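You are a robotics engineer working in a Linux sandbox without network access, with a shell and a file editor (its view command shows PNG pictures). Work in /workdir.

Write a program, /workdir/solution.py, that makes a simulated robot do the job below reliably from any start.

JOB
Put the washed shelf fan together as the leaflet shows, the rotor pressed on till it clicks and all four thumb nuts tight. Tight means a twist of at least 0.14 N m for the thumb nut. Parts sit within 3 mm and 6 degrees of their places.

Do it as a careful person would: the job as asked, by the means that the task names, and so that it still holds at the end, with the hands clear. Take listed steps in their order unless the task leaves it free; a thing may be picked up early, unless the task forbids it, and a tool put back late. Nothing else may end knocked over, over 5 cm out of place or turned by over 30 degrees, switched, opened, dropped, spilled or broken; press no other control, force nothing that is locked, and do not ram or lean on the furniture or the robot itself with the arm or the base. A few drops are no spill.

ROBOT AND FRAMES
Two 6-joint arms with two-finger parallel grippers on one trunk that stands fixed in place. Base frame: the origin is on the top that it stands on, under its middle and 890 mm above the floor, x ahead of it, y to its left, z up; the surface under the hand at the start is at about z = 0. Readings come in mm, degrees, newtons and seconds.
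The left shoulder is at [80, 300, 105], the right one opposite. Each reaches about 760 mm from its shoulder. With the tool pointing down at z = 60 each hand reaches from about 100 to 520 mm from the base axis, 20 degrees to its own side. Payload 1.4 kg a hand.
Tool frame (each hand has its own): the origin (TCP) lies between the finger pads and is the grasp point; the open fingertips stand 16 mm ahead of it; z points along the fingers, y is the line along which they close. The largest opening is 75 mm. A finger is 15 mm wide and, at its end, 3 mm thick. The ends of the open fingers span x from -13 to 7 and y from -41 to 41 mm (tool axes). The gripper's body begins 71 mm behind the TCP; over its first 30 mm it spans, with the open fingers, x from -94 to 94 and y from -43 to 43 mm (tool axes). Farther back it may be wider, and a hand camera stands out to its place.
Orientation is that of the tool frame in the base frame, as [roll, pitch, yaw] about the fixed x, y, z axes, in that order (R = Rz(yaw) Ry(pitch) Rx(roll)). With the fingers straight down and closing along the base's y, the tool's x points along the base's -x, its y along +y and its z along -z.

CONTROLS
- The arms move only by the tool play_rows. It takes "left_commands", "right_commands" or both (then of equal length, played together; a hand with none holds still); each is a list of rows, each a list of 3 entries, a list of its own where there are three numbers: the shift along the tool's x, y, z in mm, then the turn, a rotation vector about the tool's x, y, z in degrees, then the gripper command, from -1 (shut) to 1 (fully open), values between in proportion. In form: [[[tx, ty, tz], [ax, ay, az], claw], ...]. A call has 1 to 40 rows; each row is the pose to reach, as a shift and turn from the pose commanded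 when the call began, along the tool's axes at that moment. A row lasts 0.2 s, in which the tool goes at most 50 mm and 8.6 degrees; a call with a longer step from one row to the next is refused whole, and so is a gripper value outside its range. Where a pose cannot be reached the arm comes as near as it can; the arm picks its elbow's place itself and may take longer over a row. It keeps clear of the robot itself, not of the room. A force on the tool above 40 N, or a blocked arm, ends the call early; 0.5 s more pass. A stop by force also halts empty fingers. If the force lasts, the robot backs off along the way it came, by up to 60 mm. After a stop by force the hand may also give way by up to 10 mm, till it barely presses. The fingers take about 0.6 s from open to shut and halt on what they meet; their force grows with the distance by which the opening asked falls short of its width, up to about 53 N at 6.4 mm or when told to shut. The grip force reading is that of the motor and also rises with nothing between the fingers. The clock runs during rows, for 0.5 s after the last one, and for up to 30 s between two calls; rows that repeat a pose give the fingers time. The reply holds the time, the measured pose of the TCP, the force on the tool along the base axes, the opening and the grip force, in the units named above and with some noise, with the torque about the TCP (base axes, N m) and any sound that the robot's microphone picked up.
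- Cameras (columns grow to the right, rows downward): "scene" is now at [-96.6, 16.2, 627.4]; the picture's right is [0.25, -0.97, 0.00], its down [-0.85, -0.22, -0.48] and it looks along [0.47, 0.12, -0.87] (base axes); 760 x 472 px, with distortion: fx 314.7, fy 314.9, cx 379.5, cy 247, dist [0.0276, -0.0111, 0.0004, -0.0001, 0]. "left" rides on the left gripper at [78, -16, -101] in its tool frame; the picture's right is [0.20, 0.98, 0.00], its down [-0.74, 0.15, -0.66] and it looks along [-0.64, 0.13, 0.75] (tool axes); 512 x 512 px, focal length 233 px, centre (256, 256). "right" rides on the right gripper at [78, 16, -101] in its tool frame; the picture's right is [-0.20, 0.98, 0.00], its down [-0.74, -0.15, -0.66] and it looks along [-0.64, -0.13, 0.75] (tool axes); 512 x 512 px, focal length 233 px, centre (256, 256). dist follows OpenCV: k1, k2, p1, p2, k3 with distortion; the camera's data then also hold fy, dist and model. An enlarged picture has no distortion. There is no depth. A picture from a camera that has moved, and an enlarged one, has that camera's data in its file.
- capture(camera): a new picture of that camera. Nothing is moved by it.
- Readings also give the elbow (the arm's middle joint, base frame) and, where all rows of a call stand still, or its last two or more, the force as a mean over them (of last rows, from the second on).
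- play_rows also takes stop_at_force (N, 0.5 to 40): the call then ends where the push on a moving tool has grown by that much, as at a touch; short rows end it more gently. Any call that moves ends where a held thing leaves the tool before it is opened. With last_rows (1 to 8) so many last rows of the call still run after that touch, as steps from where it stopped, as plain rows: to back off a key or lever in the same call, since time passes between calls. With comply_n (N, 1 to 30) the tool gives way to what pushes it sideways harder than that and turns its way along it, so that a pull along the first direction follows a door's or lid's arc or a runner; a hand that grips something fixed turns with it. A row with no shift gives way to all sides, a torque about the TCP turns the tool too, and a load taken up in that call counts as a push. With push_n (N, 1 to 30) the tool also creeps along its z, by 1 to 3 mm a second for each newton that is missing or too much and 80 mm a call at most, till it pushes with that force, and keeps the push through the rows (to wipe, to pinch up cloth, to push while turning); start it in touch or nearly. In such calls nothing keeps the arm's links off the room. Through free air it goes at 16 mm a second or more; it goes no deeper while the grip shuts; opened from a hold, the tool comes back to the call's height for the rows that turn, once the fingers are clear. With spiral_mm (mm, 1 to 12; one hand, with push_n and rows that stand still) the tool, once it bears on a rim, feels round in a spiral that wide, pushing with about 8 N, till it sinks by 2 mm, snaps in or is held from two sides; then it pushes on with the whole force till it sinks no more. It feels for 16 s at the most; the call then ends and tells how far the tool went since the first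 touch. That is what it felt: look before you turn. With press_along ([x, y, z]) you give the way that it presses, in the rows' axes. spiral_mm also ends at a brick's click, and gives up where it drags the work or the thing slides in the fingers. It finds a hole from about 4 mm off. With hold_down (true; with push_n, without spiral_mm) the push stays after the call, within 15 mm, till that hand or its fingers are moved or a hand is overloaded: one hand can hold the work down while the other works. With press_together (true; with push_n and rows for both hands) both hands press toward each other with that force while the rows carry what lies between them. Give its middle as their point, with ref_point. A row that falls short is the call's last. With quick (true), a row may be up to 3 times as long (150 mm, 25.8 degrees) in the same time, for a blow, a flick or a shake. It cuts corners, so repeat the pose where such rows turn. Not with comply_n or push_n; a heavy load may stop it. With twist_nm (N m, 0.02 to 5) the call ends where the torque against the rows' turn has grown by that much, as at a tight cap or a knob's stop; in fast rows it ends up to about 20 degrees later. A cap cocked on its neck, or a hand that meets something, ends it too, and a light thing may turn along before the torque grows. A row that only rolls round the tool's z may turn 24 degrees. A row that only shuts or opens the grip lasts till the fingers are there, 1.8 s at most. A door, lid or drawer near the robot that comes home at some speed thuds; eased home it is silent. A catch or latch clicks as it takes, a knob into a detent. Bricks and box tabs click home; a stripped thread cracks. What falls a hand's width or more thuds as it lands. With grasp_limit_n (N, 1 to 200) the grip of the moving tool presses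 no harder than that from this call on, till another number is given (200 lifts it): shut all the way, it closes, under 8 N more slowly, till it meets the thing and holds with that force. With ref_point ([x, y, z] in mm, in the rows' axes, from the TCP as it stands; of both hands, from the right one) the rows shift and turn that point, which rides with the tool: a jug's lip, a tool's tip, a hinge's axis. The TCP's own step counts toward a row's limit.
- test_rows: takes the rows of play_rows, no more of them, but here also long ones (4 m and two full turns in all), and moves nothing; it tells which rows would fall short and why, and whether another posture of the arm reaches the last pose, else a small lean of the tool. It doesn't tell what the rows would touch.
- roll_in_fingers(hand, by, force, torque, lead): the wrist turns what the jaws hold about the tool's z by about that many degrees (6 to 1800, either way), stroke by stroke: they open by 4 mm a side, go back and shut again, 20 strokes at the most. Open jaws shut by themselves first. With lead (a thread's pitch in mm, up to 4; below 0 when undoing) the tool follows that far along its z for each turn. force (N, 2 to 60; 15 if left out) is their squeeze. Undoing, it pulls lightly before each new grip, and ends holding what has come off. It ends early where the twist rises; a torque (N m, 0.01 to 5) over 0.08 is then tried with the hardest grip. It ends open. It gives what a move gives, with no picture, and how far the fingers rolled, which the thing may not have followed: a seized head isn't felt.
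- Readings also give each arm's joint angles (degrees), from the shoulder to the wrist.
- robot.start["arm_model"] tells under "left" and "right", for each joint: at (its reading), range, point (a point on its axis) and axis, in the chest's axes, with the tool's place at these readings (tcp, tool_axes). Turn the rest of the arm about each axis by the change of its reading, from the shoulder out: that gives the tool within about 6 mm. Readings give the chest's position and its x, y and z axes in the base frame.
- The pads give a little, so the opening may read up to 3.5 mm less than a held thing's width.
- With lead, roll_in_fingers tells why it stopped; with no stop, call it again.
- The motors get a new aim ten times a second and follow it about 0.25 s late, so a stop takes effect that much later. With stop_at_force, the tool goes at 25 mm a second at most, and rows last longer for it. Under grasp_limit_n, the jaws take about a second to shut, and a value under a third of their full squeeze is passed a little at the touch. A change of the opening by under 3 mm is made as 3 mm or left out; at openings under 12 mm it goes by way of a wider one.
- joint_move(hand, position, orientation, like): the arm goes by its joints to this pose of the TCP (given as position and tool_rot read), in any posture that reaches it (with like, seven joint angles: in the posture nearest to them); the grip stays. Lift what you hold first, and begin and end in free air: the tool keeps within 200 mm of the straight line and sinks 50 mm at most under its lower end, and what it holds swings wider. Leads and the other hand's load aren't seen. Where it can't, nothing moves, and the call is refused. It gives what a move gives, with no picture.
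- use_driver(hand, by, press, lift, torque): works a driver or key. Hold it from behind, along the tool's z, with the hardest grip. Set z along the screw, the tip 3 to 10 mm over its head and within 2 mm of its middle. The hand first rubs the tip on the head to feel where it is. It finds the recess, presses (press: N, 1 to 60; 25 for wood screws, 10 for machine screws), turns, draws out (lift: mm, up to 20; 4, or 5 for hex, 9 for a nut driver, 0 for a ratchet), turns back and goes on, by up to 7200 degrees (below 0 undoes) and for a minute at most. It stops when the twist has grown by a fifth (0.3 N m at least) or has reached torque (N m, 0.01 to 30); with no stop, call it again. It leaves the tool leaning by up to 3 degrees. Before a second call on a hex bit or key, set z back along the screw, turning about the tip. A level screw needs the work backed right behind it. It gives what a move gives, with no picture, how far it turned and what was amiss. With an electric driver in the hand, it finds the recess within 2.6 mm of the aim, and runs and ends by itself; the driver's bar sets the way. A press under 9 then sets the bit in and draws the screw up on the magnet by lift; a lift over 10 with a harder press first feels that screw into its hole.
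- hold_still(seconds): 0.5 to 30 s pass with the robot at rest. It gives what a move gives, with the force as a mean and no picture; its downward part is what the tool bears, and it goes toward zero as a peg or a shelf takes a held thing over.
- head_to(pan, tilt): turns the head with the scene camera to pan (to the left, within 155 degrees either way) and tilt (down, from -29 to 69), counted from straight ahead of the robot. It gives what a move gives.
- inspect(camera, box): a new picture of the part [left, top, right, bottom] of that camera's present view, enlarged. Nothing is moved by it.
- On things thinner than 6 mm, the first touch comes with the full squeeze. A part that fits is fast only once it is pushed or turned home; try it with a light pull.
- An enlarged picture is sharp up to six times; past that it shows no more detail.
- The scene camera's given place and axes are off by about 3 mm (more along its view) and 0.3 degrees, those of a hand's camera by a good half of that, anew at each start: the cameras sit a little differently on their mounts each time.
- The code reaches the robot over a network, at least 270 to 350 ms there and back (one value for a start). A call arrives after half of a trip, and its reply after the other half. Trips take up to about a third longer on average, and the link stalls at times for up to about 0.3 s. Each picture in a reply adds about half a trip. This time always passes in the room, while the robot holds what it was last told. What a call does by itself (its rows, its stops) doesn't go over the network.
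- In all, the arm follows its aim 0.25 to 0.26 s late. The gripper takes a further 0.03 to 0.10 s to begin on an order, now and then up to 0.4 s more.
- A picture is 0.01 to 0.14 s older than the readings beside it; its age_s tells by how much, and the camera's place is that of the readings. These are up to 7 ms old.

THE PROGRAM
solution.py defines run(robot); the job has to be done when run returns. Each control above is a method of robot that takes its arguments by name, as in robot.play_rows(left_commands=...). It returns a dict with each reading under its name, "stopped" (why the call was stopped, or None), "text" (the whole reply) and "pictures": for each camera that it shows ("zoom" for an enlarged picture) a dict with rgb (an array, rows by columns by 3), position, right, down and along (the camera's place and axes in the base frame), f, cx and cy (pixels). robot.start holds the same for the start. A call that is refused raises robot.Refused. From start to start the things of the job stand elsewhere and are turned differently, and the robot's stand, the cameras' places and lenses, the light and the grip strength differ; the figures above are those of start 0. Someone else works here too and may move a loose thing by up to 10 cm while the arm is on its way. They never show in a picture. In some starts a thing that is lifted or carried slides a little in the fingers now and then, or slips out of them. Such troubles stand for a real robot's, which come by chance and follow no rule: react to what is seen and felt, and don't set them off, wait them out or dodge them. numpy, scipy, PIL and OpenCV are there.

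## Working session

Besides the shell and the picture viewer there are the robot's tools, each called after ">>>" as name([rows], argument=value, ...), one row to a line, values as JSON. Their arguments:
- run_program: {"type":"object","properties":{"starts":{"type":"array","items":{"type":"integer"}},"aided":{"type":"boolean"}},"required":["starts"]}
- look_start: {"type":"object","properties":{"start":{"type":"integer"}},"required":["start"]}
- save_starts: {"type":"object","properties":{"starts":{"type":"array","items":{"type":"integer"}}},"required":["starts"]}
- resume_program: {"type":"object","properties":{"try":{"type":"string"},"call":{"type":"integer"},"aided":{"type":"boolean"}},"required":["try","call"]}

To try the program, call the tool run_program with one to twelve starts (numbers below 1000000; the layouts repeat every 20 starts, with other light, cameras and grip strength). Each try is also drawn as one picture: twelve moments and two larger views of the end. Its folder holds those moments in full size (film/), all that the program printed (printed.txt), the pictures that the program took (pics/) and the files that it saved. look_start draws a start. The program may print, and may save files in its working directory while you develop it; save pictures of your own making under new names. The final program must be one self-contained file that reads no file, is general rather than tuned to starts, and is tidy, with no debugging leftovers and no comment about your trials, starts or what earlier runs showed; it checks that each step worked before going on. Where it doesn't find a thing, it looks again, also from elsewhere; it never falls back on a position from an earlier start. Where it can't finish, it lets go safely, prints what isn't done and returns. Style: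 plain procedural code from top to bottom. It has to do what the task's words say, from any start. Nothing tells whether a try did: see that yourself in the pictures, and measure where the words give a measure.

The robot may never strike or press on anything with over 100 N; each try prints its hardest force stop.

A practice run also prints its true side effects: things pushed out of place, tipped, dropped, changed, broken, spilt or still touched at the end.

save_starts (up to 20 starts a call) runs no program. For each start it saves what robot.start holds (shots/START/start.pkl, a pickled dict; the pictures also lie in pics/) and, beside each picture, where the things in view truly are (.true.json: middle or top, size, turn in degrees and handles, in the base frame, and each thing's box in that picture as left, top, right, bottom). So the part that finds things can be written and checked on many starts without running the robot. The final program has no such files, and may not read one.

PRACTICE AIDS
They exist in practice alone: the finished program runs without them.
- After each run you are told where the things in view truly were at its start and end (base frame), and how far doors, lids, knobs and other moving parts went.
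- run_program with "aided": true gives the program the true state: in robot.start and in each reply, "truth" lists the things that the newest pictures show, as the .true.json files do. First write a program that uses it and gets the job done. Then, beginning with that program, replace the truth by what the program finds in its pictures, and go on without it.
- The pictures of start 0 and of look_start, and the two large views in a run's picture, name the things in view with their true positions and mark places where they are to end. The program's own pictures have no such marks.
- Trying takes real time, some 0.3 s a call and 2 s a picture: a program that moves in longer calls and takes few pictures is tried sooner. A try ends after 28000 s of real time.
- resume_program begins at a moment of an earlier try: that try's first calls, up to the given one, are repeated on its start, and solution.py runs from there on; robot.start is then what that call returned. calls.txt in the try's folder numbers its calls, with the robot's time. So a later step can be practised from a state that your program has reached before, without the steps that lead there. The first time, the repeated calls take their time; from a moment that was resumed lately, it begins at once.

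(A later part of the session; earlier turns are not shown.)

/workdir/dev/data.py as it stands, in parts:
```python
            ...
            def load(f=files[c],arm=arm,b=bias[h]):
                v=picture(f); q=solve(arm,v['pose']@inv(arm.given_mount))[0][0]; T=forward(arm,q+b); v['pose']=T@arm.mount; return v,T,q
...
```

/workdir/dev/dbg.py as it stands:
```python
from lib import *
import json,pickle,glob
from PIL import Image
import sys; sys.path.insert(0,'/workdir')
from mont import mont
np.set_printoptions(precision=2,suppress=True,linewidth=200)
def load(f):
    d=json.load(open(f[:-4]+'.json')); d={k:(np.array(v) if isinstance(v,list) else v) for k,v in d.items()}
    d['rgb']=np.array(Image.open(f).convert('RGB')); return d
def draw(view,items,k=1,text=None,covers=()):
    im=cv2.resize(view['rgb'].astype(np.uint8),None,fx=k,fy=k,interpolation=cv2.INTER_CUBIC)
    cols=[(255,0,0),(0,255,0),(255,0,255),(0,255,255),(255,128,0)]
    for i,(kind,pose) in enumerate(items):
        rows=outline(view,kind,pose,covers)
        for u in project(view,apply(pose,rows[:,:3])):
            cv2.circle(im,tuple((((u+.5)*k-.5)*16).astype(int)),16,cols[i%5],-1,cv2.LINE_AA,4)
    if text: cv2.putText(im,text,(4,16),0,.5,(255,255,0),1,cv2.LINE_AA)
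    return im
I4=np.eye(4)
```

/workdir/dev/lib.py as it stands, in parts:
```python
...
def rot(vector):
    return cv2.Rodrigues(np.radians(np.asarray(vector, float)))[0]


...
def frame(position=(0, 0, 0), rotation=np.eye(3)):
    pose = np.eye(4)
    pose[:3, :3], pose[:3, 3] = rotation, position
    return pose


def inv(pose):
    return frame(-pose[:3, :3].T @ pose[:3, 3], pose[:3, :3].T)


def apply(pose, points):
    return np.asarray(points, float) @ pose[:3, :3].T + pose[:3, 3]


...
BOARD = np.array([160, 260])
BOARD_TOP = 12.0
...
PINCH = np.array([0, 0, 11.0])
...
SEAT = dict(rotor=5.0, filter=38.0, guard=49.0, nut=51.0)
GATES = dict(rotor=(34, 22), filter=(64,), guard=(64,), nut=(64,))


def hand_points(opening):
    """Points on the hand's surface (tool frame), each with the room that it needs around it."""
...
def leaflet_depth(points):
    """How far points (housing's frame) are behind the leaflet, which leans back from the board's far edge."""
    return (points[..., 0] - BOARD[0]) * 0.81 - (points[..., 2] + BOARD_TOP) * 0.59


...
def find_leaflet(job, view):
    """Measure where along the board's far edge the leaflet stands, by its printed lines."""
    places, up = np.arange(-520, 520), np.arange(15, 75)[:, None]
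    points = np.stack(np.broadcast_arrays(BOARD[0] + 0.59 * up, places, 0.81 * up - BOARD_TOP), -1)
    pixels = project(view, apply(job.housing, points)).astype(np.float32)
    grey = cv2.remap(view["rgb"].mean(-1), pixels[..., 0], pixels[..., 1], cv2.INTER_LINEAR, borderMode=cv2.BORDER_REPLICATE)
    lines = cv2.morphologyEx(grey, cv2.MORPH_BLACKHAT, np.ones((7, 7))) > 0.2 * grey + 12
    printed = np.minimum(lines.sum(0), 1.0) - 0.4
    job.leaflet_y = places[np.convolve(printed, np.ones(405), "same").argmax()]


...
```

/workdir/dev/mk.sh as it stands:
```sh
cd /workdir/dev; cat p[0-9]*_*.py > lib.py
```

```bash
cd /workdir/runs/031_start140; ls film; python - <<'E'
import cv2,glob,numpy as np
fs=sorted(glob.glob('film/*.png'))
ims=[cv2.imread(f) for f in fs]
print([i.shape for i in ims])
ref=None
for f,i in zip(fs,ims):
    if i.shape[:2]!=(472,760): continue
    g=cv2.cvtColor(i,cv2.COLOR_BGR2GRAY).astype(np.float32)
    if ref is None and f==fs[4]: ref=g
    if ref is None: continue
    out=[]
    for (x0,y0,x1,y1) in ((335,62,400,80),(440,62,520,90)):
        r=cv2.matchTemplate(cv2.resize(g[y0-6:y1+6,x0-6:x1+6],None,fx=8,fy=8,interpolation=cv2.INTER_CUBIC),cv2.resize(ref[y0:y1,x0:x1],None,fx=8,fy=8,interpolation=cv2.INTER_CUBIC),cv2.TM_CCOEFF_NORMED)
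        _,m,_,l=cv2.minMaxLoc(r); out.append((round(m,2),(l[0]-48)/8,(l[1]-48)/8))
    print(f,out)
E
cat calls.txt | awk '{printf "%s:%s:%s ", $1,$2,substr($4,1,4)}' | fold -w 3000 | head -5
```

```text
00_0s.png
01_29s.png
02_68s.png
03_110s.png
04_149s.png
05_208s.png
06_325s.png
07_450s.png
08_591s.png
09_695s.png
10_813s.png
11_918s.png
[(400, 640, 3), (400, 640, 3), (400, 640, 3), (400, 640, 3), (400, 640, 3), (400, 640, 3), (400, 640, 3), (400, 640, 3), (400, 640, 3), (400, 640, 3), (400, 640, 3), (400, 640, 3)]
1:3.4:play 2:6.7:play 3:8.2:head 4:8.5:capt 5:9.1:insp 6:10.5:insp 7:12.1:insp 8:13.6:insp 9:15.4:insp 10:16.6:insp 11:17.7:insp 12:18.9:insp 13:20.0:insp 14:20.5:insp 15:22.3:head 16:22.7:capt 17:23.3:insp 18:23.8:insp 19:29.2:play 20:29.5:insp 21:34.9:play 22:35.3:insp 23:37.2:play 24:37.6:insp 25:43.2:play 26:43.6:insp 27:45.8:play 28:46.2:insp 29:47.9:play 30:49.2:play 31:50.5:play 32:52.4:play 33:54.5:play 34:54.9:insp 35:60.8:play 36:61.1:insp 37:62.8:play 38:64.2:play 39:65.5:play 40:67.6:play 41:68.9:play 42:70.1:play 43:71.4:play 44:72.7:play 45:74.8:play 46:76.5:play 47:78.0:play 48:79.2:play 49:80.7:play 50:82.5:play 51:89.3:play 52:93.7:play 53:94.1:insp 54:97.1:play 55:97.4:insp 56:98.2:insp 57:100.5:play 58:101.8:play 59:103.5:play 60:105.1:play 61:106.8:play 62:108.5:play 63:110.2:play 64:111.9:play 65:113.5:play 66:115.2:play 67:118.5:play 68:118.9:insp 69:120.9:play 70:121.2:insp 71:125.0:play 72:125.4:insp 73:127.6:play 74:129.5:play 75:133.0:play 76:133.4:insp 77:138.9:play 78:140.6:head 79:140.9:capt 80:141.4:insp 81:142.6:insp 82:148.3:play 83:148.7:insp 84:150.7:play 85:151.1:insp 86:156.4:play 87:156.8:insp 88:159.3:play 89:159.6:insp 90:161.3:play 91:162.6:play 92:163.8:play 93:165.3:play 94:167.4:play 95:167.8:insp 96:173.3:play 97:173.7:insp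 98:175.4:play 99:176.6:play 100:178.0:play 101:180.1:play 102:182.1:play 103:183.7:play 104:185.1:play 105:186.3:play 106:187.8:play 107:189.7:play 108:193.0:play 109:193.3:insp 110:194.3:insp 111:196.8:play 112:197.1:insp 113:199.3:play 114:199.6:insp 115:203.0:play 116:203.4:insp 117:206.1:play 118:206.5:insp 119:208.2:play 120:209.7:play 121:211.8:play 122:212.1:insp 123:215.6:play 124:216.0:insp 125:217.7:play 126:219.0:play 127:220.3:play 128:222.4:play 129:223.9:play 130:225.4:play 131:226.7:play 132:228.1:play 133:230.0:play 134:232.1:play 135:232.5:insp 136:233.7:insp 137:238.9:play 138:243.3:play 139:243.7:insp 140:246.1:play 141:247.3:play 142:248.6:play 143:249.0:insp 144:251.1:play 145:252.3:play 146:253.8:play 147:255.8:play 148:256.2:insp 149:260.3:play 150:260.6:insp 151:262.8:play 152:263.2:insp 153:264.1:insp 154:265.6:play 155:266.9:play 156:269.0:play 157:270.2:play 158:271.7:play 159:273.2:play 160:274.5:play 161:276.1:play 162:278.0:play 163:283.3:play 164:289.3:play 165:289.7:insp 166:291.0:insp 167:293.1:play 168:295.6:play 169:298.3:play 170:302.0:play 171:305.9:play 172:309.6:play 173:313.7:play 174:317.4:play 175:321.3:play 176:325.0:play 177:328.8:play 178:332.5:play 179:336.4:play 180:340.0:play 181:343.9:play 182:347.6:play 183:351.5:play 184:355.2:play 185:359.1:play 186:362.7:play 187:366.6:play 188:370.7:play 189:374.6:play 190:378.4:play 191:382.3:play 192:385.9:play 193:389.8:play 194:393.5:play 195:397.3:play 196:401.0:play 197:404.9:play 198:407.7:play 199:408.9:play 200:410.4:play 201:412.2:play 202:416.9:play 203:417.3:insp 204:418.8:insp 205:421.0:play 206:422.3:play 207:424.8:play 208:427.0:play 209:429.5:play 210:430.9:play 211:433.3:play 212:
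433.6:insp 213:435.0:insp 214:441.0:play 215:444.9:play 216:445.3:insp 217:447.9:play 218:449.2:play 219:449.6:insp 220:451.6:play 221:452.9:play 222:454.4:play 223:456.5:play 224:456.8:insp 225:460.7:play 226:461.1:insp 227:463.6:play 228:463.9:insp 229:464.8:insp 230:466.2:play 231:467.6:play 232:469.6:play 233:470.9:play 234:472.3:play 235:473.8:play 236:475.1:play 237:476.5:play 238:478.4:play 239:483.3:play 240:483.7:insp 241:484.8:insp 242:486.9:play 243:489.4:play 244:491.7:play 245:495.4:play 246:499.3:play 247:503.0:play 248:506.9:play 249:510.5:play 250:514.4:play 251:518.0:play 252:521.9:play 253:525.6:play 254:529.4:play 255:533.1:play 256:537.0:play 257:540.6:play 258:544.5:play 259:548.2:play 260:552.1:play 261:555.8:play 262:559.6:play 263:563.4:play 264:567.2:play 265:571.0:play 266:574.8:play 267:577.3:play 268:578.8:play 269:581.0:play 270:581.4:insp 271:582.5:insp 272:587.5:play 273:587.8:insp 274:590.5:play 275:590.9:insp 276:593.0:play 277:594.2:play 278:595.7:play 279:597.7:play 280:598.1:insp 281:602.0:play 282:602.4:insp 283:604.6:play 284:604.9:insp 285:605.8:insp 286:607.3:play 287:608.6:play 288:610.6:play 289:613.1:play 290:615.6:play 291:618.1:play 292:620.5:play 293:623.2:play 294:625.7:play 295:627.0:play 296:628.7:play 297:630.7:play 298:631.1:insp 299:633.6:play 300:634.0:insp 301:634.8:insp 302:636.4:play 303:637.7:play 304:639.0:play 305:640.3:play 306:642.5:play 307:644.9:play 308:646.2:play 309:647.7:play 310:649.2:play 311:650.5:play 312:651.9:play 313:653.8:play 314:658.7:play 315:659.0:insp 316:660.5:insp 317:662.7:play 318:664.0:play 319:666.4:play 320:668.7:play 321:672.4:play 322:676.2:play 323:679.9:play 324:683.6:play 325:687.4:play 326:691.3:play 327:695.0:play 328:698.6:play 329:702.7:play 330:706.6:play 331:710.3:play 332:714.1:play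 333:717.8:play 334:721.7:play 335:725.4:play 336:729.3:play 337:732.9:play 338:737.0:play 339:740.7:play 340:744.7:play 341:748.3:play 342:752.0:play 343:754.5:play 344:756.0:play 345:758.2:play 346:758.6:insp 347:760.0:insp 348:765.7:play 349:771.4:play 350:771.8:insp 351:774.4:play 352:775.6:play 353:776.9:play 354:777.3:insp 355:779.5:play 356:780.9:play 357:783.0:play 358:783.4:insp 359:787.5:play 360:787.9:insp 361:790.4:play 362:790.8:insp 363:791.7:insp 364:793.2:play 365:795.3:play 366:796.5:play 367:797.9:play 368:799.4:play 369:800.8:play 370:802.2:play 371:804.1:play 372:809.0:play 373:809.4:insp 374:810.9:insp 375:813.1:play 376:815.6:play 377:817.9:play 378:821.6:play 379:825.8:play 380:829.5:play 381:833.5:play 382:837.1:play 383:841.1:play 384:844.8:play 385:848.6:play 386:852.4:play 387:856.2:play 388:859.9:play 389:863.8:play 390:867.4:play 391:871.3:play 392:875.0:play 393:878.9:play 394:882.5:play 395:886.4:play 396:890.0:play 397:893.9:play 398:897.6:play 399:901.5:play 400:904.0:play 401:905.5:play 402:907.8:play 403:908.1:insp 404:909.6:insp 405:911.1:play 406:913.0:play 407:918.1:play 
```

```bash
cd /workdir/runs/031_start140; python - <<'E'
import cv2,glob,numpy as np
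fs=sorted(glob.glob('film/*.png'))
ims=[cv2.imread(f) for f in fs]
ref=cv2.cvtColor(ims[-1],cv2.COLOR_BGR2GRAY).astype(np.float32)
for f,i in list(zip(fs,ims))[4:]:
    g=cv2.cvtColor(i,cv2.COLOR_BGR2GRAY).astype(np.float32)
    out=[]
    for (x0,y0,x1,y1) in ((282,56,345,70),(385,56,440,95),(385,100,432,150),(285,110,330,150)):
        r=cv2.matchTemplate(cv2.resize(g[y0-6:y1+6,x0-6:x1+6],None,fx=8,fy=8,interpolation=cv2.INTER_CUBIC),cv2.resize(ref[y0:y1,x0:x1],None,fx=8,fy=8,interpolation=cv2.INTER_CUBIC),cv2.TM_CCOEFF_NORMED)
        _,m,_,l=cv2.minMaxLoc(r); out.append((round(m,2),(l[0]-48)/8,(l[1]-48)/8))
    print(f,out)
E
cat /workdir/dev/driver.py | head -60
```

```text
film/04_149s.png [(0.93, -0.375, 0.625), (0.91, -0.125, -0.125), (0.36, 1.5, -5.875), (0.14, 6.0, 6.0)]
film/05_208s.png [(0.93, -0.375, 0.625), (0.99, -0.125, 0.25), (0.98, 0.0, 0.25), (0.99, -0.125, 0.75)]
film/06_325s.png [(0.93, -0.375, 0.625), (0.99, -0.125, 0.25), (0.31, -6.0, -4.875), (0.99, -0.125, 0.75)]
film/07_450s.png [(0.93, -0.375, 0.625), (0.99, -0.125, 0.25), (0.98, 0.0, 0.25), (0.96, -0.125, 0.75)]
film/08_591s.png [(0.88, -0.375, 0.625), (0.99, -0.125, 0.25), (0.98, 0.0, 0.25), (0.26, 0.0, 0.375)]
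film/09_695s.png [(0.94, 0.0, 0.0), (0.99, 0.0, 0.0), (0.98, 0.0, 0.125), (0.37, 0.625, -0.875)]
film/10_813s.png [(0.94, 0.0, 0.0), (0.67, 0.375, -1.125), (0.58, -1.0, 6.0), (0.5, 0.0, -0.125)]
film/11_918s.png [(1.0, 0.0, 0.0), (1.0, 0.0, 0.0), (1.0, 0.0, 0.0), (1.0, 0.0, 0.0)]
import os, sys
os.environ['OMP_NUM_THREADS']=os.environ['OPENBLAS_NUM_THREADS']='1'
sys.path.insert(0,'/workdir/dev')
import devlog, lib, cv2
cv2.setNumThreads(1)
def run(robot):
    lib.run(devlog.Spy(robot))
```

```bash
cd /workdir/runs/031_start140; ls pics | tr '\n' ' ' | cut -c1-3000; echo; python - <<'E'
import cv2,glob,json,numpy as np
fs=sorted(glob.glob('pics/*.png'))
for f in fs:
    j=json.load(open(f[:-4]+'.json'))
    print(f,{k:(np.round(v,2).tolist() if not isinstance(v,str) else v) for k,v in j.items() if k in('position','along','time','clock','t')})
E
```

```text
000_left.json 000_left.png 000_right.json 000_right.png 000_scene.json 000_scene.png 005_scene.json 005_scene.png 006_zoom.json 006_zoom.png 007_zoom.json 007_zoom.png 008_zoom.json 008_zoom.png 009_zoom.json 009_zoom.png 011_zoom.json 011_zoom.png 012_zoom.json 012_zoom.png 013_zoom.json 013_zoom.png 014_zoom.json 014_zoom.png 016_zoom.json 016_zoom.png 017_zoom.json 017_zoom.png 019_scene.json 019_scene.png 020_zoom.json 020_zoom.png 021_zoom.json 021_zoom.png 024_zoom.json 024_zoom.png 027_zoom.json 027_zoom.png 029_zoom.json 029_zoom.png 032_zoom.json 032_zoom.png 034_zoom.json 034_zoom.png 042_zoom.json 042_zoom.png 045_zoom.json 045_zoom.png 066_zoom.json 066_zoom.png 069_zoom.json 069_zoom.png 070_zoom.json 070_zoom.png 085_zoom.json 085_zoom.png 087_zoom.json 087_zoom.png 090_zoom.json 090_zoom.png 095_zoom.json 095_zoom.png 099_scene.json 099_scene.png 100_zoom.json 100_zoom.png 101_zoom.json 101_zoom.png 103_zoom.json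 103_zoom.png 106_zoom.json 106_zoom.png 108_zoom.json 108_zoom.png 111_zoom.json 111_zoom.png 118_zoom.json 118_zoom.png 120_zoom.json 120_zoom.png 134_zoom.json 134_zoom.png 135_zoom.json 135_zoom.png 138_zoom.json 138_zoom.png 140_zoom.json 140_zoom.png 142_zoom.json 142_zoom.png 144_zoom.json 144_zoom.png 149_zoom.json 149_zoom.png 151_zoom.json 151_zoom.png 164_zoom.json 164_zoom.png 165_zoom.json 165_zoom.png 168_zoom.json 168_zoom.png 173_zoom.json 173_zoom.png 178_zoom.json 178_zoom.png 181_zoom.json 181_zoom.png 183_zoom.json 183_zoom.png 184_zoom.json 184_zoom.png 198_zoom.json 198_zoom.png 199_zoom.json 199_zoom.png 242_zoom.json 242_zoom.png 243_zoom.json 243_zoom.png 252_zoom.json 252_zoom.png 253_zoom.json 253_zoom.png 256_zoom.json 256_zoom.png 259_zoom.json 259_zoom.png 265_zoom.json 265_zoom.png 267_zoom.json 267_zoom.png 269_zoom.json 269_zoom.png 270_zoom.json 270_zoom.png 282_zoom.json 282_zoom.png 283_zoom.json 283_zoom.png 315_zoom.json 315_zoom.png 316_zoom.json 316_zoom.png 318_zoom.json 318_zoom.png 321_zoom.json 321_zoom.png 326_zoom.json 326_zoom.png 328_zoom.json 328_zoom.png 330_zoom.json 330_zoom.png 331_zoom.json 331_zoom.png 345_zoom.json 345_zoom.png 347_zoom.json 347_zoom.png 348_zoom.json 348_zoom.png 363_zoom.json 363_zoom.png 364_zoom.json 364_zoom.png 396_zoom.json 396_zoom.png 397_zoom.json 397_zoom.png 400_zoom.json 400_zoom.png 405_zoom.json 405_zoom.png 409_zoom.json 409_zoom.png 411_zoom.json 411_zoom.png 413_zoom.json 413_zoom.png 414_zoom.json 414_zoom.png 424_zoom.json 424_zoom.png 425_zoom.json 425_zoom.png 457_zoom.json 457_zoom.png 458_zoom.json 458_zoom.png 

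pics/000_left.png {'position': [321.7, 279.4, 216.4], 'along': [0.64, 0.13, -0.76]}
pics/000_right.png {'position': [322.6, -280.2, 223.3], 'along': [0.62, -0.13, -0.77]}
pics/000_scene.png {'position': [-104.4, 11.1, 619.8], 'along': [0.36, 0.07, -0.93]}
pics/005_scene.png {'position': [-91.0, 0.1, 631.0], 'along': [0.53, 0.0, -0.85]}
pics/006_zoom.png {'position': [-91.0, 0.1, 631.0], 'along': [0.53, 0.0, -0.85]}
pics/007_zoom.png {'position': [-91.0, 0.1, 631.0], 'along': [0.53, 0.0, -0.85]}
pics/008_zoom.png {'position': [-91.0, 0.1, 631.0], 'along': [0.53, 0.0, -0.85]}
pics/009_zoom.png {'position': [-91.0, 0.1, 631.0], 'along': [0.53, 0.0, -0.85]}
pics/011_zoom.png {'position': [-91.0, 0.1, 631.0], 'along': [0.53, 0.0, -0.85]}
pics/012_zoom.png {'position': [-91.0, 0.1, 631.0], 'along': [0.53, 0.0, -0.85]}
pics/013_zoom.png {'position': [-91.0, 0.1, 631.0], 'along': [0.53, 0.0, -0.85]}
pics/014_zoom.png {'position': [-91.0, 0.1, 631.0], 'along': [0.53, 0.0, -0.85]}
pics/016_zoom.png {'position': [-91.0, 0.1, 631.0], 'along': [0.53, 0.0, -0.85]}
pics/017_zoom.png {'position': [-91.0, 0.1, 631.0], 'along': [0.53, 0.0, -0.85]}
pics/019_scene.png {'position': [-97.5, 29.2, 631.0], 'along': [0.48, 0.22, -0.85]}
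pics/020_zoom.png {'position': [-97.5, 29.2, 631.0], 'along': [0.48, 0.22, -0.85]}
pics/021_zoom.png {'position': [-97.5, 29.2, 631.0], 'along': [0.48, 0.22, -0.85]}
pics/024_zoom.png {'position': [213.6, 46.9, 216.4], 'along': [0.56, -0.6, -0.57]}
pics/027_zoom.png {'position': [249.2, -88.3, 223.3], 'along': [0.34, 0.42, -0.84]}
pics/029_zoom.png {'position': [243.7, -91.9, 211.6], 'along': [0.33, 0.42, -0.84]}
pics/032_zoom.png {'position': [115.5, 210.9, 186.1], 'along': [0.38, -0.49, -0.78]}
pics/034_zoom.png {'position': [115.2, 206.1, 171.4], 'along': [0.38, -0.48, -0.79]}
pics/042_zoom.png {'position': [116.6, 203.2, 177.1], 'along': [0.38, -0.49, -0.79]}
pics/045_zoom.png {'position': [247.4, -89.5, 221.2], 'along': [0.33, 0.43, -0.84]}
pics/066_zoom.png {'position': [203.0, -106.6, 212.7], 'along': [0.63, 0.53, -0.56]}
pics/069_zoom.png {'position': [228.9, -81.3, 209.7], 'along': [0.52, 0.41, -0.75]}
pics/070_zoom.png {'position': [228.9, -81.3, 209.7], 'along': [0.52, 0.41, -0.75]}
pics/085_zoom.png {'position': [272.0, -120.9, 219.4], 'along': [0.13, 0.66, -0.74]}
pics/087_zoom.png {'position': [270.8, -121.1, 208.9], 'along': [0.14, 0.66, -0.74]}
pics/090_zoom.png {'position': [204.0, -305.2, 175.7], 'along': [0.1, 0.65, -0.75]}
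pics/095_zoom.png {'position': [222.7, -76.8, 211.9], 'along': [0.53, 0.42, -0.74]}
pics/099_scene.png {'position': [-91.0, -0.1, 631.0], 'along': [0.53, -0.0, -0.85]}
pics/100_zoom.png {'position': [-91.0, -0.1, 631.0], 'along': [0.53, -0.0, -0.85]}
pics/101_zoom.png {'position': [-91.0, -0.1, 631.0], 'along': [0.53, -0.0, -0.85]}
pics/103_zoom.png {'position': [268.2, -121.5, 217.9], 'along': [0.12, 0.65, -0.75]}
pics/106_zoom.png {'position': [271.2, -123.8, 207.3], 'along': [0.14, 0.65, -0.75]}
pics/108_zoom.png {'position': [179.5, -200.3, 175.4], 'along': [0.65, -0.07, -0.76]}
pics/111_zoom.png {'position': [177.3, -197.3, 149.8], 'along': [0.65, -0.07, -0.76]}
pics/118_zoom.png {'position': [175.9, -199.0, 156.1], 'along': [0.66, -0.07, -0.75]}
pics/120_zoom.png {'position': [272.9, -122.7, 217.9], 'along': [0.13, 0.65, -0.75]}
pics/134_zoom.png {'position': [227.0, -78.2, 210.2], 'along': [0.52, 0.41, -0.75]}
pics/135_zoom.png {'position': [227.0, -78.2, 210.2], 'along': [0.52, 0.41, -0.75]}
pics/138_zoom.png {'position': [229.8, -96.7, 215.1], 'along': [0.47, 0.57, -0.68]}
pics/140_zoom.png {'position': [231.4, -98.4, 204.5], 'along': [0.48, 0.57, -0.67]}
pics/142_zoom.png {'position': [91.5, -98.0, 166.8], 'along': [0.37, 0.64, -0.67]}
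pics/144_zoom.png {'position': [96.4, -99.2, 144.4], 'along': [0.37, 0.64, -0.67]}
pics/149_zoom.png {'position': [94.3, -101.3, 150.4], 'along': [0.37, 0.66, -0.66]}
pics/151_zoom.png {'position': [230.8, -99.0, 213.1], 'along': [0.47, 0.57, -0.68]}
pics/164_zoom.png {'position': [221.5, -86.8, 217.3], 'along': [0.57, 0.46, -0.68]}
pics/165_zoom.png {'position': [221.6, -86.8, 217.3], 'along': [0.57, 0.46, -0.68]}
pics/168_zoom.png {'position': [229.3, 174.0, 155.1], 'along': [0.69, -0.31, -0.65]}
pics/173_zoom.png {'position': [232.9, 181.7, 137.4], 'along': [0.7, -0.31, -0.64]}
pics/178_zoom.png {'position': [230.8, 177.6, 144.9], 'along': [0.7, -0.3, -0.65]}
pics/181_zoom.png {'position': [173.2, -17.7, 210.9], 'along': [0.44, -0.62, -0.64]}
pics/183_zoom.png {'position': [176.1, -18.6, 200.7], 'along': [0.45, -0.62, -0.64]}
pics/184_zoom.png {'position': [176.1, -18.6, 200.7], 'along': [0.45, -0.62, -0.64]}
pics/198_zoom.png {'position': [300.1, -135.6, 219.0], 'along': [-0.5, 0.45, -0.74]}
pics/199_zoom.png {'position': [300.1, -135.6, 219.0], 'along': [-0.5, 0.45, -0.74]}
pics/242_zoom.png {'position': [299.5, -134.1, 219.7], 'along': [-0.5, 0.45, -0.74]}
pics/243_zoom.png {'position': [299.5, -134.1, 219.7], 'along': [-0.5, 0.45, -0.74]}
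pics/252_zoom.png {'position': [248.8, -164.0, 216.9], 'along': [-0.1, 0.66, -0.74]}
pics/253_zoom.png {'position': [248.8, -164.0, 217.0], 'along': [-0.1, 0.66, -0.74]}
pics/256_zoom.png {'position': [356.2, 213.2, 161.2], 'along': [0.76, -0.13, -0.64]}
pics/259_zoom.png {'position': [350.3, 227.9, 137.8], 'along': [0.75, -0.11, -0.65]}
pics/265_zoom.png {'position': [351.9, 223.2, 146.9], 'along': [0.74, -0.1, -0.66]}
pics/267_zoom.png {'position': [265.6, 65.8, 210.0], 'along': [0.6, -0.49, -0.63]}
pics/269_zoom.png {'position': [266.7, 69.1, 197.7], 'along': [0.6, -0.48, -0.64]}
pics/270_zoom.png {'position': [266.7, 69.1, 197.7], 'along': [0.6, -0.48, -0.64]}
pics/282_zoom.png {'position': [299.3, -53.9, 230.4], 'along': [0.31, 0.54, -0.78]}
pics/283_zoom.png {'position': [299.5, -53.8, 230.6], 'along': [0.31, 0.54, -0.78]}
pics/315_zoom.png {'position': [263.1, -17.0, 221.2], 'along': [0.62, 0.24, -0.75]}
pics/316_zoom.png {'position': [263.1, -17.0, 221.2], 'along': [0.62, 0.24, -0.75]}
pics/318_zoom.png {'position': [366.4, 164.9, 169.5], 'along': [0.44, -0.55, -0.71]}
pics/321_zoom.png {'position': [364.1, 168.4, 144.3], 'along': [0.44, -0.55, -0.71]}
pics/326_zoom.png {'position': [366.6, 163.8, 154.3], 'along': [0.42, -0.54, -0.73]}
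pics/328_zoom.png {'position': [180.0, 81.1, 211.4], 'along': [0.41, -0.56, -0.72]}
pics/330_zoom.png {'position': [180.0, 76.5, 207.8], 'along': [0.42, -0.57, -0.71]}
pics/331_zoom.png {'position': [180.0, 76.4, 207.8], 'along': [0.42, -0.57, -0.71]}
pics/345_zoom.png {'position': [183.7, 76.3, 218.4], 'along': [0.41, -0.57, -0.71]}
pics/347_zoom.png {'position': [183.3, 77.6, 207.9], 'along': [0.41, -0.57, -0.71]}
pics/348_zoom.png {'position': [183.3, 77.7, 207.9], 'along': [0.41, -0.57, -0.71]}
pics/363_zoom.png {'position': [178.8, -46.1, 229.5], 'along': [0.42, 0.46, -0.78]}
pics/364_zoom.png {'position': [178.8, -46.1, 229.5], 'along': [0.42, 0.46, -0.78]}
pics/396_zoom.png {'position': [150.5, 1.0, 220.1], 'along': [0.64, 0.1, -0.76]}
pics/397_zoom.png {'position': [150.5, 0.9, 220.2], 'along': [0.64, 0.1, -0.76]}
pics/400_zoom.png {'position': [293.1, 70.4, 161.0], 'along': [0.65, -0.31, -0.69]}
pics/405_zoom.png {'position': [294.9, 67.1, 146.3], 'along': [0.66, -0.3, -0.69]}
pics/409_zoom.png {'position': [295.7, 68.9, 149.7], 'along': [0.65, -0.31, -0.7]}
pics/411_zoom.png {'position': [258.8, -113.2, 208.1], 'along': [0.69, 0.24, -0.68]}
pics/413_zoom.png {'position': [255.7, -115.6, 196.2], 'along': [0.7, 0.25, -0.67]}
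pics/414_zoom.png {'position': [255.7, -115.6, 196.2], 'along': [0.7, 0.25, -0.67]}
pics/424_zoom.png {'position': [385.3, -151.0, 220.6], 'along': [-0.37, 0.56, -0.75]}
pics/425_zoom.png {'position': [385.2, -150.9, 220.6], 'along': [-0.37, 0.56, -0.75]}
pics/457_zoom.png {'position': [334.5, -164.0, 216.2], 'along': [0.06, 0.66, -0.75]}
pics/458_zoom.png {'position': [334.5, -164.0, 216.2], 'along': [0.06, 0.66, -0.75]}
```

View /workdir/runs/031_start140/film/08_591s.png

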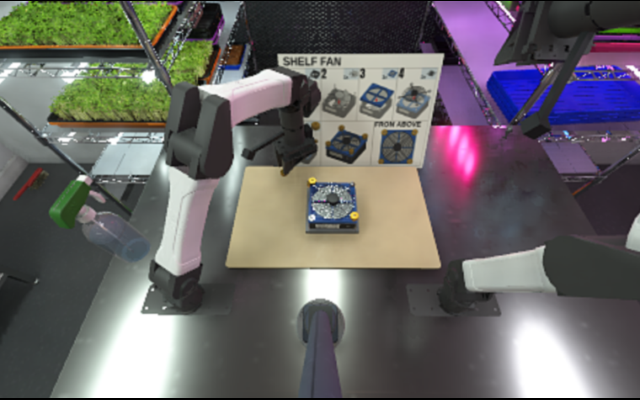

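```bash
cd /workdir/dev; cat > t40.py <<'E'
import json,numpy as np,pickle,glob
from types import SimpleNamespace
import lib
from lib import *
np.set_printoptions(precision=1,suppress=True)
def cam(f):
    j=json.load(open(f)); return frame(j['position'],Rotation.from_matrix(np.column_stack([j['right'],j['down'],j['along']])).as_matrix())
mount=frame([78,-16,-101],Rotation.from_matrix(np.column_stack([[0.2,0.98,0],[-0.74,0.15,-0.66],[-0.64,0.13,0.75]])).as_matrix())
H=frame([290,-30,12])
for n in ('318','321','326'):
    T=cam(f'/workdir/runs/031_start140/pics/{n}_zoom.json')@inv(mount)
    print(n,T[:3,3],'z',np.round(T[:3,2],2),'x',np.round(T[:3,0],2))
T=cam('/workdir/runs/031_start140/pics/321_zoom.json')@inv(mount)
T[:3,3]=np.array([417,109,12+9])-T[:3,:3]@PINCH
h=hand_points(33); P=apply(T,h[:,:3]); L=apply(inv(H),P)
room=np.maximum(-leaflet_depth(L),np.abs(L[:,1]+70)-215)-h[:,3]
for k in np.argsort(room)[:6]: print(h[k],P[k],room[k].round(1),(-leaflet_depth(L)[k]).round(1))
E
python t40.py; ls ../shots | head -30; python - <<'E'
import json,glob
for f in sorted(glob.glob('/workdir/shots/*/pics/*scene.true.json'))[:3]:
    d=json.load(open(f))
    for t in (d if isinstance(d,list) else d.get('things',d)):
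        if 'leaflet' in str(t) or 'board' in str(t): print(f[-40:],t)
E
```

```text
318 [419.7  98.   73.4] z [ 0.  -0.1 -1. ] x [-0.5  0.9 -0.1]
321 [417.5 101.6  48.3] z [ 0.  -0.1 -1. ] x [-0.5  0.9 -0.1]
326 [418.1  98.1  56.5] z [ 0. -0. -1.] x [-0.5  0.9 -0. ]
[-94.   44.5 -60.    8. ] [498.1  50.7  97.7] 10.6 18.6
[-87.4  39.6 -50.    6.5] [490.9  53.7  87.3] 11.8 18.3
[-67.5  34.2 -37.    5.4] [477.3  68.   73.1] 15.5 21.0
[-68.7  39.6 -50.    6.5] [482.2  70.1  86.1] 18.2 24.7
[-47.6  28.9 -24.    4.3] [463.7  82.4  58.9] 19.3 23.6
[-6.  19.1 16.   1. ] [436.8 112.4  16.4] 19.3 20.3
0
1
10
11
12
13
14
15
16
17
18
19
2
3
4
5
6
7
8
9
workdir/shots/0/pics/000_scene.true.json {'name': 'fan leaflet', 'centre': [547.0, -100.0, 133.0], 'size': [420.0, 193.0, 265.0], 'yaw': -90.0, 'tilt': 0, 'foot_top_z': [0.0, 265.0], 'box': [396, 36, 629, 211]}
workdir/shots/0/pics/000_scene.true.json {'name': 'fan work board', 'centre': [290.0, -30.0, 12.0], 'size': [520.0, 320.0, 24.0], 'yaw': -90.0, 'tilt': 0, 'foot_top_z': [0.0, 24.0], 'box': [308, 168, 562, 340]}
workdir/shots/1/pics/000_scene.true.json {'name': 'fan work board', 'centre': [340.0, -130.0, 12.0], 'size': [520.0, 320.0, 24.0], 'yaw': -90.0, 'tilt': 0, 'foot_top_z': [0.0, 24.0], 'box': [275, 145, 534, 306]}
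workdir/shots/1/pics/000_scene.true.json {'name': 'fan leaflet', 'centre': [597.0, -200.0, 133.0], 'size': [420.0, 193.0, 265.0], 'yaw': -90.0, 'tilt': 0, 'foot_top_z': [0.0, 265.0], 'box': [307, -2, 519, 164]}
orkdir/shots/10/pics/000_scene.true.json {'name': 'fan leaflet', 'centre': [597.0, -100.0, 133.0], 'size': [420.0, 193.0, 265.0], 'yaw': -90.0, 'tilt': 0, 'foot_top_z': [0.0, 265.0], 'box': [293, 0, 500, 146]}
orkdir/shots/10/pics/000_scene.true.json {'name': 'fan work board', 'centre': [340.0, -30.0, 12.0], 'size': [520.0, 320.0, 24.0], 'yaw': -90.0, 'tilt': 0, 'foot_top_z': [0.0, 24.0], 'box': [254, 136, 505, 270]}
```

```bash
cd /workdir/dev; cat > t41.py <<'E'
import json,numpy as np,cv2
from lib import *
f='/workdir/runs/031_start140/pics/005_scene'
j=json.load(open(f+'.json')); print({k:v for k,v in j.items()})
im=cv2.imread(f+'.png')
R=np.array([j['right'],j['down'],j['along']])
def pr(P):
    L=(np.array(P,float)-j['position'])@R.T
    K=np.array([[j['f'],0,j['cx']],[0,j.get('fy',j['f']),j['cy']],[0,0,1]])
    return cv2.projectPoints(L.reshape(-1,1,3),np.zeros(3),np.zeros(3),K,np.array(j.get('dist',[0]*5),float))[0].reshape(-1,2)
big=cv2.resize(im,None,fx=4,fy=4,interpolation=cv2.INTER_CUBIC)
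p=pr([[450.5,-310,0],[450.5,110,0],[643.5,110,265],[643.5,-310,265]])*4
cv2.polylines(big,[p.astype(np.int32)],True,(0,0,255),1)
cv2.imwrite('/workdir/pics/m.png',big[150:1000,1100:2300])
E
python t41.py
```

```text
{'position': [-91.0, 0.1, 631.0], 'right': [0.0003, -1.0, 0.0], 'down': [-0.8472, -0.0002, -0.5312], 'along': [0.5312, 0.0001, -0.8472], 'f': 314.5, 'cx': 379.5, 'cy': 247.0, 'fy': 314.7, 'dist': [0.0276, -0.0111, 0.0004, -0.0001, 0], 'model': 'radial', 'age_s': 0.12}
```

View /workdir/pics/m.png

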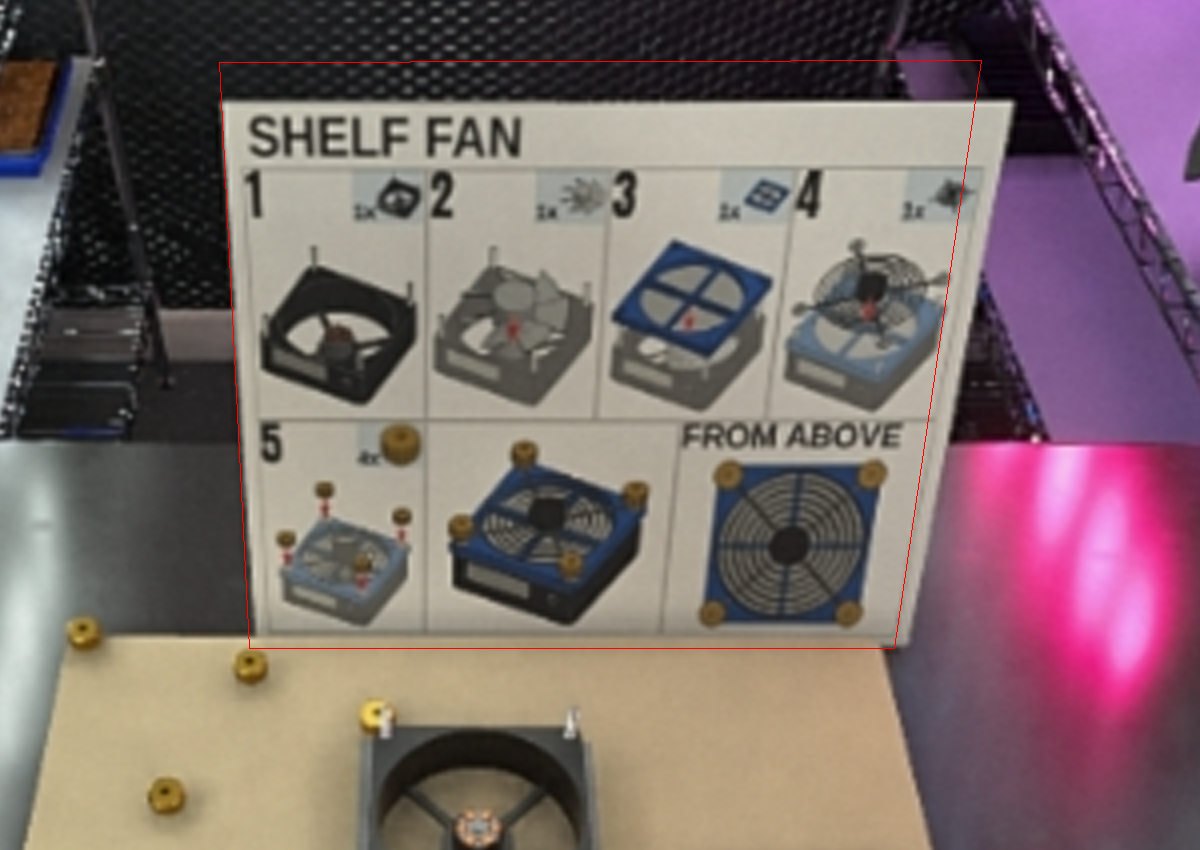

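```bash
cd /workdir/dev; grep -n "0\.59\|0\.81" p*.py; cat t22.py; cat > t42.py <<'E'
import json,numpy as np,cv2,glob
from lib import *
tiles=[]
for s,hx,hy in ((141,340,-130),(143,340,70),(145,340,-30),(148,290,20)):
    f=sorted(glob.glob(f'/workdir/runs/031_start{s}/pics/*_scene.png'))[1][:-4]
    j=json.load(open(f+'.json')); im=cv2.imread(f+'.png')
    R=np.array([j['right'],j['down'],j['along']])
    def pr(P):
        L=(np.array(P,float)-j['position'])@R.T
        K=np.array([[j['f'],0,j['cx']],[0,j.get('fy',j['f']),j['cy']],[0,0,1]])
        return cv2.projectPoints(L.reshape(-1,1,3),np.zeros(3),np.zeros(3),K,np.array(j.get('dist',[0]*5),float))[0].reshape(-1,2)
    big=cv2.resize(im,None,fx=2.5,fy=2.5,interpolation=cv2.INTER_CUBIC)
    x0=hx+160; y=hy-70; x1=x0+265*np.tan(np.radians(29.5))
    p=pr([[x0,y-210,0],[x0,y+210,0],[x1,y+210,265],[x1,y-210,265]])*2.5
    cv2.polylines(big,[p.astype(np.int32)],True,(0,0,255),1)
    c=p.mean(0).astype(int); big=np.pad(big,((300,300),(0,0),(0,0)))
    tiles.append(big[c[1]+300-220:c[1]+300+220,c[0]-320:c[0]+320])
cv2.imwrite('/workdir/pics/m.png',np.vstack([np.hstack(tiles[:2]),np.hstack(tiles[2:])]))
E
python t42.py
```

```text
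p6_plan.py:49:    return (points[..., 0] - BOARD[0]) * 0.81 - (points[..., 2] + BOARD_TOP) * 0.59
p7_survey.py:36:    points = np.stack(np.broadcast_arrays(BOARD[0] + 0.59 * up, places, 0.81 * up - BOARD_TOP), -1)
from dbg import *
import lib,time,sys,copy
st=pickle.load(open('/workdir/shots/0/start.pkl','rb'))
LAY=pickle.load(open('layouts.pkl','rb'))
def lean_of(T): 
    return round(angle(T[:3,2],-Z))
worst=[99,'']
def fake_follow(arm,path,free=True,opening=None,**k):
    path=np.array(path); P=kinematics(arm,path)[0]
    pts=load_points(arm); W=pts@P[:,:3,:3].transpose(0,2,1)+P[:,None,:3,3]
    room=room_around(JOB,W,[SKIP[0]]).min(1)
    mid=room[3:-3].min() if len(room)>6 else 99
    if mid<12 or joint_room(arm,path).min()<-0.5: print('      path room',mid.round(1),'at',room[3:-3].argmin()+3,len(room),'joint',joint_room(arm,path).min().round(1),arm.hand,'pt',W.reshape(-1,3)[room_around(JOB,W[3:-3],[SKIP[0]]).argmin()+3*len(pts)],path[room[3:-3].argmin()+3])
    arm.q=path[-1]
lib.follow=fake_follow
SKIP=[None]
def simulate(job):
    global JOB; JOB=job
    job.arms=[make_arm(SimpleNamespace(start=st),h) for h in('left','right')]
    for a in job.arms: park(a)
    for kind,spot in [(k,np.zeros(3)) for k in('rotor','filter','guard')]+[('nut',studs()[k]) for k in (0,3,1,2)]:
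        line=''
        for _ in range(7):
            t0=time.time()
            try: p=plan_move(job,kind,spot)
            except Mishap as e: print('   !!!!',kind,e,[(x.pose[:3,3],x.pose[:3,2]) for x in job.loose if x.kind==kind]); return False
            a=p.arm; SKIP[0]=p.part; a.width=OPENING[kind]
            travel(job,a,shifted(p.part.pose@p.grasp,Z*40)); 
            line+=f' {a.hand[0]}{p.cost:.1f}({p.part.pose[0,3]:.0f},{p.part.pose[1,3]:.0f}|{angle(p.part.pose[:3,2],Z):.0f})l{lean_of(p.part.pose@p.grasp)}'
            a.q=within_reach(a,shifted(p.part.pose@p.grasp,Z*25),None); forget(job,p.part); p.part.in_hand=inv(p.grasp); a.held=p.part; a.width=GRIP_WIDTH[kind]
            if p.stand is None:
                travel(job,a,above_gate(job,p.seat,GATES[kind][0],18)@p.grasp); a.held=None; break
            travel(job,a,shifted(p.stand,Z*14)); a.held=None
            part=p.part; part.pose=p.stand@part.in_hand
            if kind=='nut':
                tilt=90*round(angle(part.pose[:3,2],Z)/90); m=apply(part.pose,NUT_MIDDLE); m[2]=12+{0:8,90:10.4,180:7}[tilt]
                part.pose=nut_pose(m,heading(part.pose[:3,2])*(tilt==90),tilt)
            job.loose.append(part); line+=f'>l{lean_of(p.stand)} [{time.time()-t0:.0f}s]'
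        else: print('   !!!! loop'); return False
        a,poses=plan_work(job,kind,spot)
        print('  ',kind,line,'| work',a.hand[0],lean_of(poses[0]),len(poses))
        job.done.append((kind,frame(spot+Z*SEAT[kind])))
    return True
if __name__=='__main__':
  for n in (list(map(int,sys.argv[1:])) or range(20)):
    print(n); simulate(copy.deepcopy(LAY[n]))
```

View /workdir/pics/m.png

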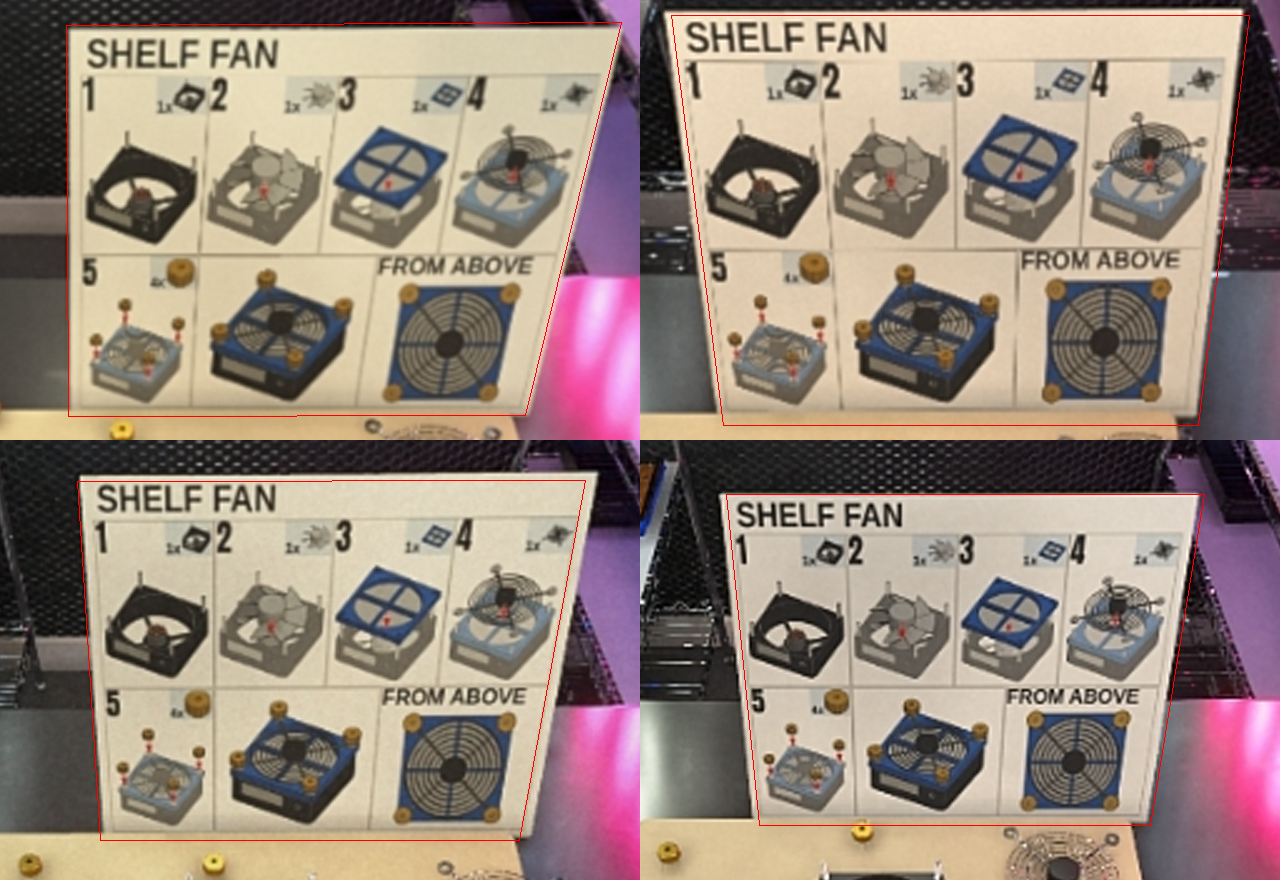

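```bash
cd /workdir/dev; mkdir -p old/v5; cp p[0-9]_*.py old/v5/; nproc; export OMP_NUM_THREADS=1 OPENBLAS_NUM_THREADS=1
(for n in $(seq 0 19); do echo $n; done | xargs -P 4 -I{} sh -c 'python t22.py {} > /tmp/plan_old_{}.txt 2>&1')
python - <<'E'
import re
s=open('p6_plan.py').read()
s=s.replace("    return (points[..., 0] - BOARD[0]) * 0.81 - (points[..., 2] + BOARD_TOP) * 0.59\n","    return (points - [BOARD[0], 0, -BOARD_TOP]) @ np.cross(Y, LEAFLET_UP)\n")
s=s.replace("GATES = dict(rotor=(34, 22), filter=(64,), guard=(64,), nut=(64,))\n","GATES = dict(rotor=(34, 22), filter=(64,), guard=(64,), nut=(64,))\nLEAFLET_UP = rot(Y * 30) @ Z\n")
open('p6_plan.py','w').write(s)
s=open('p7_survey.py').read()
old="""    places, up = np.arange(-520, 520), np.arange(15, 75)[:, None]
    points = np.stack(np.broadcast_arrays(BOARD[0] + 0.59 * up, places, 0.81 * up - BOARD_TOP), -1)
"""
new="""    places = np.arange(-520, 520)
    points = np.arange(15, 75)[:, None, None] * LEAFLET_UP + places[:, None] * Y + [BOARD[0], 0, -BOARD_TOP]
"""
assert old in s
open('p7_survey.py','w').write(s.replace(old,new))
E
sh mk.sh; python -c "
from lib import *
print(LEAFLET_UP,np.cross(Y,LEAFLET_UP),leaflet_depth(np.array([[160+50,0,86.6-12],[150,0,0.]])))"
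(for n in $(seq 0 19); do echo $n; done | xargs -P 4 -I{} sh -c 'python t22.py {} > /tmp/plan_new_{}.txt 2>&1')
for n in $(seq 0 19); do diff <(sed 's/\[[0-9]*s\]//g' /tmp/plan_old_$n.txt) <(sed 's/\[[0-9]*s\]//g' /tmp/plan_new_$n.txt) | grep '^[<>]' | sed "s/^/$n /" | cut -c1-200; done
```

```text
2
[0.5       0.        0.8660254] [ 0.8660254  0.        -0.5      ] [ 1.27018922e-03 -1.46602540e+01]
0 <    nut  l0.2(418,116|1)l6 | work l 0 41
0 >    nut  l0.2(418,116|1)l1 | work l 0 41
1 <    nut  r1.1(462,-38|0)l12 | work r 6 41
1 >    nut  r1.2(462,-38|0)l12 | work r 6 41
6 <    nut  l27.1(564,168|90)l12>l6  l6.3(443,176|90)l48>l30  r0.5(244,105|0)l6 | work r 6 41
6 >    nut  l35.3(564,168|90)l12>l6  l6.3(443,176|90)l48>l30  r0.5(244,105|0)l6 | work r 6 41
8 <    nut  l0.3(423,45|1)l6 | work l 0 41
8 >    nut  l0.4(423,45|1)l6 | work l 0 41
18 <    nut  r0.3(461,-106|0)l6 | work r 0 41
18 >    nut  r0.4(461,-106|0)l6 | work r 0 41
```

```bash
cd /workdir/runs; grep -i "stroke\|twist" 030_start120/log.txt | head -20; grep -n "stroke" ../dev/p8_hand.py
```

```text
 140  248.2    stroke True False 40 [ 0.4 -2.4 62.1] [0. 0. 0.] [-2.  -2.8  1. ] 0.03 18.9 0.18
 142  254.1    stroke False False 200 [-2.6 -2.4 62.5] [0. 0. 0.] [2.2 1.2 0.6] 0.08 18.9 0.62
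 144  261.6    stroke False False 200 [-2.3 -2.7 61.8] [-1.  -2.7  0. ] [0.  0.3 0.3] 0.04 18.9 0.86
 146  269.2    stroke False False 200 [-1.6 -4.2 61.6] [-1.  -3.7  0. ] [ 2.4  2.3 -0.4] 0.08 19.2 0.99
 148  276.7    stroke False False 200 [-1.  -5.6 61.5] [-0.6 -5.1  0. ] [ 0.7  0.1 -0.7] 0.1 18.9 0.48
 150  284.2    stroke False False 200 [-0.4 -5.7 61.4] [-0.  -6.5  0. ] [0.1 2.5 0.7] 0.02 18.9 0.73
 152  291.6    stroke False False 200 [-0.7 -5.6 62.9] [ 0.5 -7.   0. ] [2.5 2.8 1. ] 0.05 19.2 0.81
 154  298.9    stroke False False 200 [-0.5 -5.4 60.8] [ 0.5 -7.1  0. ] [0.9 2.9 0.7] 0.04 18.9 0.15
 156  306.4    stroke False False 200 [ 0.  -5.9 61.8] [ 0.6 -7.   0. ] [ 0.9  3.2 -0.3] 0.04 18.9 1.05
 158  313.9    stroke False False 200 [ 0.5 -6.3 61.5] [ 1.1 -7.3  0. ] [ 0.9  1.6 -0.1] 0.03 19.2 0.81
 160  321.4    stroke False False 200 [-1.  -5.7 61.3] [ 1.6 -7.7  0. ] [0.6 3.  0.2] 0.02 18.9 0.85
 162  328.9    stroke False False 200 [-0.6 -5.9 61.5] [ 0.7 -7.4  0. ] [0.5 0.7 0. ] 0.31 18.6 2.59
 164  335.2    stroke True False 40 [ 0.9 -3.2 62.7] [ 0.6 -7.4  0. ] [-0.9 -0.9  0.4] 0.27 19.2 2.09
 201  399.1    stroke True False 40 [-0.8 -1.  63.1] [0. 0. 0.] [-2.7  2.1 -0.1] 0.05 19.2 -0.4
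 203  404.9    stroke False False 200 [ 1.5 -2.4 65.4] [0. 0. 0.] [ 0.5 -1.4  0.1] 0.04 19.2 -0.49
 205  412.4    stroke False False 200 [ 1.4 -3.2 64. ] [-0.1 -2.3  0. ] [ 2.8 -3.7  1.5] 0.03 19.2 -0.34
 207  419.9    stroke False False 200 [ 1.4 -3.7 63.9] [-0.2 -3.7  0. ] [ 0.1 -0.9  0. ] 0.0 18.9 -0.7
 209  427.5    stroke False False 200 [ 1.3 -4.  64.6] [-0.2 -4.5  0. ] [1.  0.6 0.4] 0.05 19.2 -0.59
 211  435.0    stroke False False 200 [ 2.  -3.2 63.6] [-0.3 -4.9  0. ] [ 1.7 -0.3 -0.2] 0.05 19.2 -0.63
 213  442.9    stroke False False 200 [ 0.9 -4.  64.6] [ 0.2 -4.5  0. ] [ 3.5 -4.5  2.5] 0.05 18.6 -0.38
243:    """Spin the nut down stroke by stroke, till two strokes in a row end with well over the twist needed.
244:    Where the nut may resist, the strokes are short, so that the fingers don't roll off it."""
252:        dbg("   stroke", resists, slid, reached * 5, apply(inv(job.housing) @ tool(arm), PINCH) - spot, drift, arm.force, arm.torque[2].round(2), arm.width, arm.lag[5].round(2))  #dbg
```

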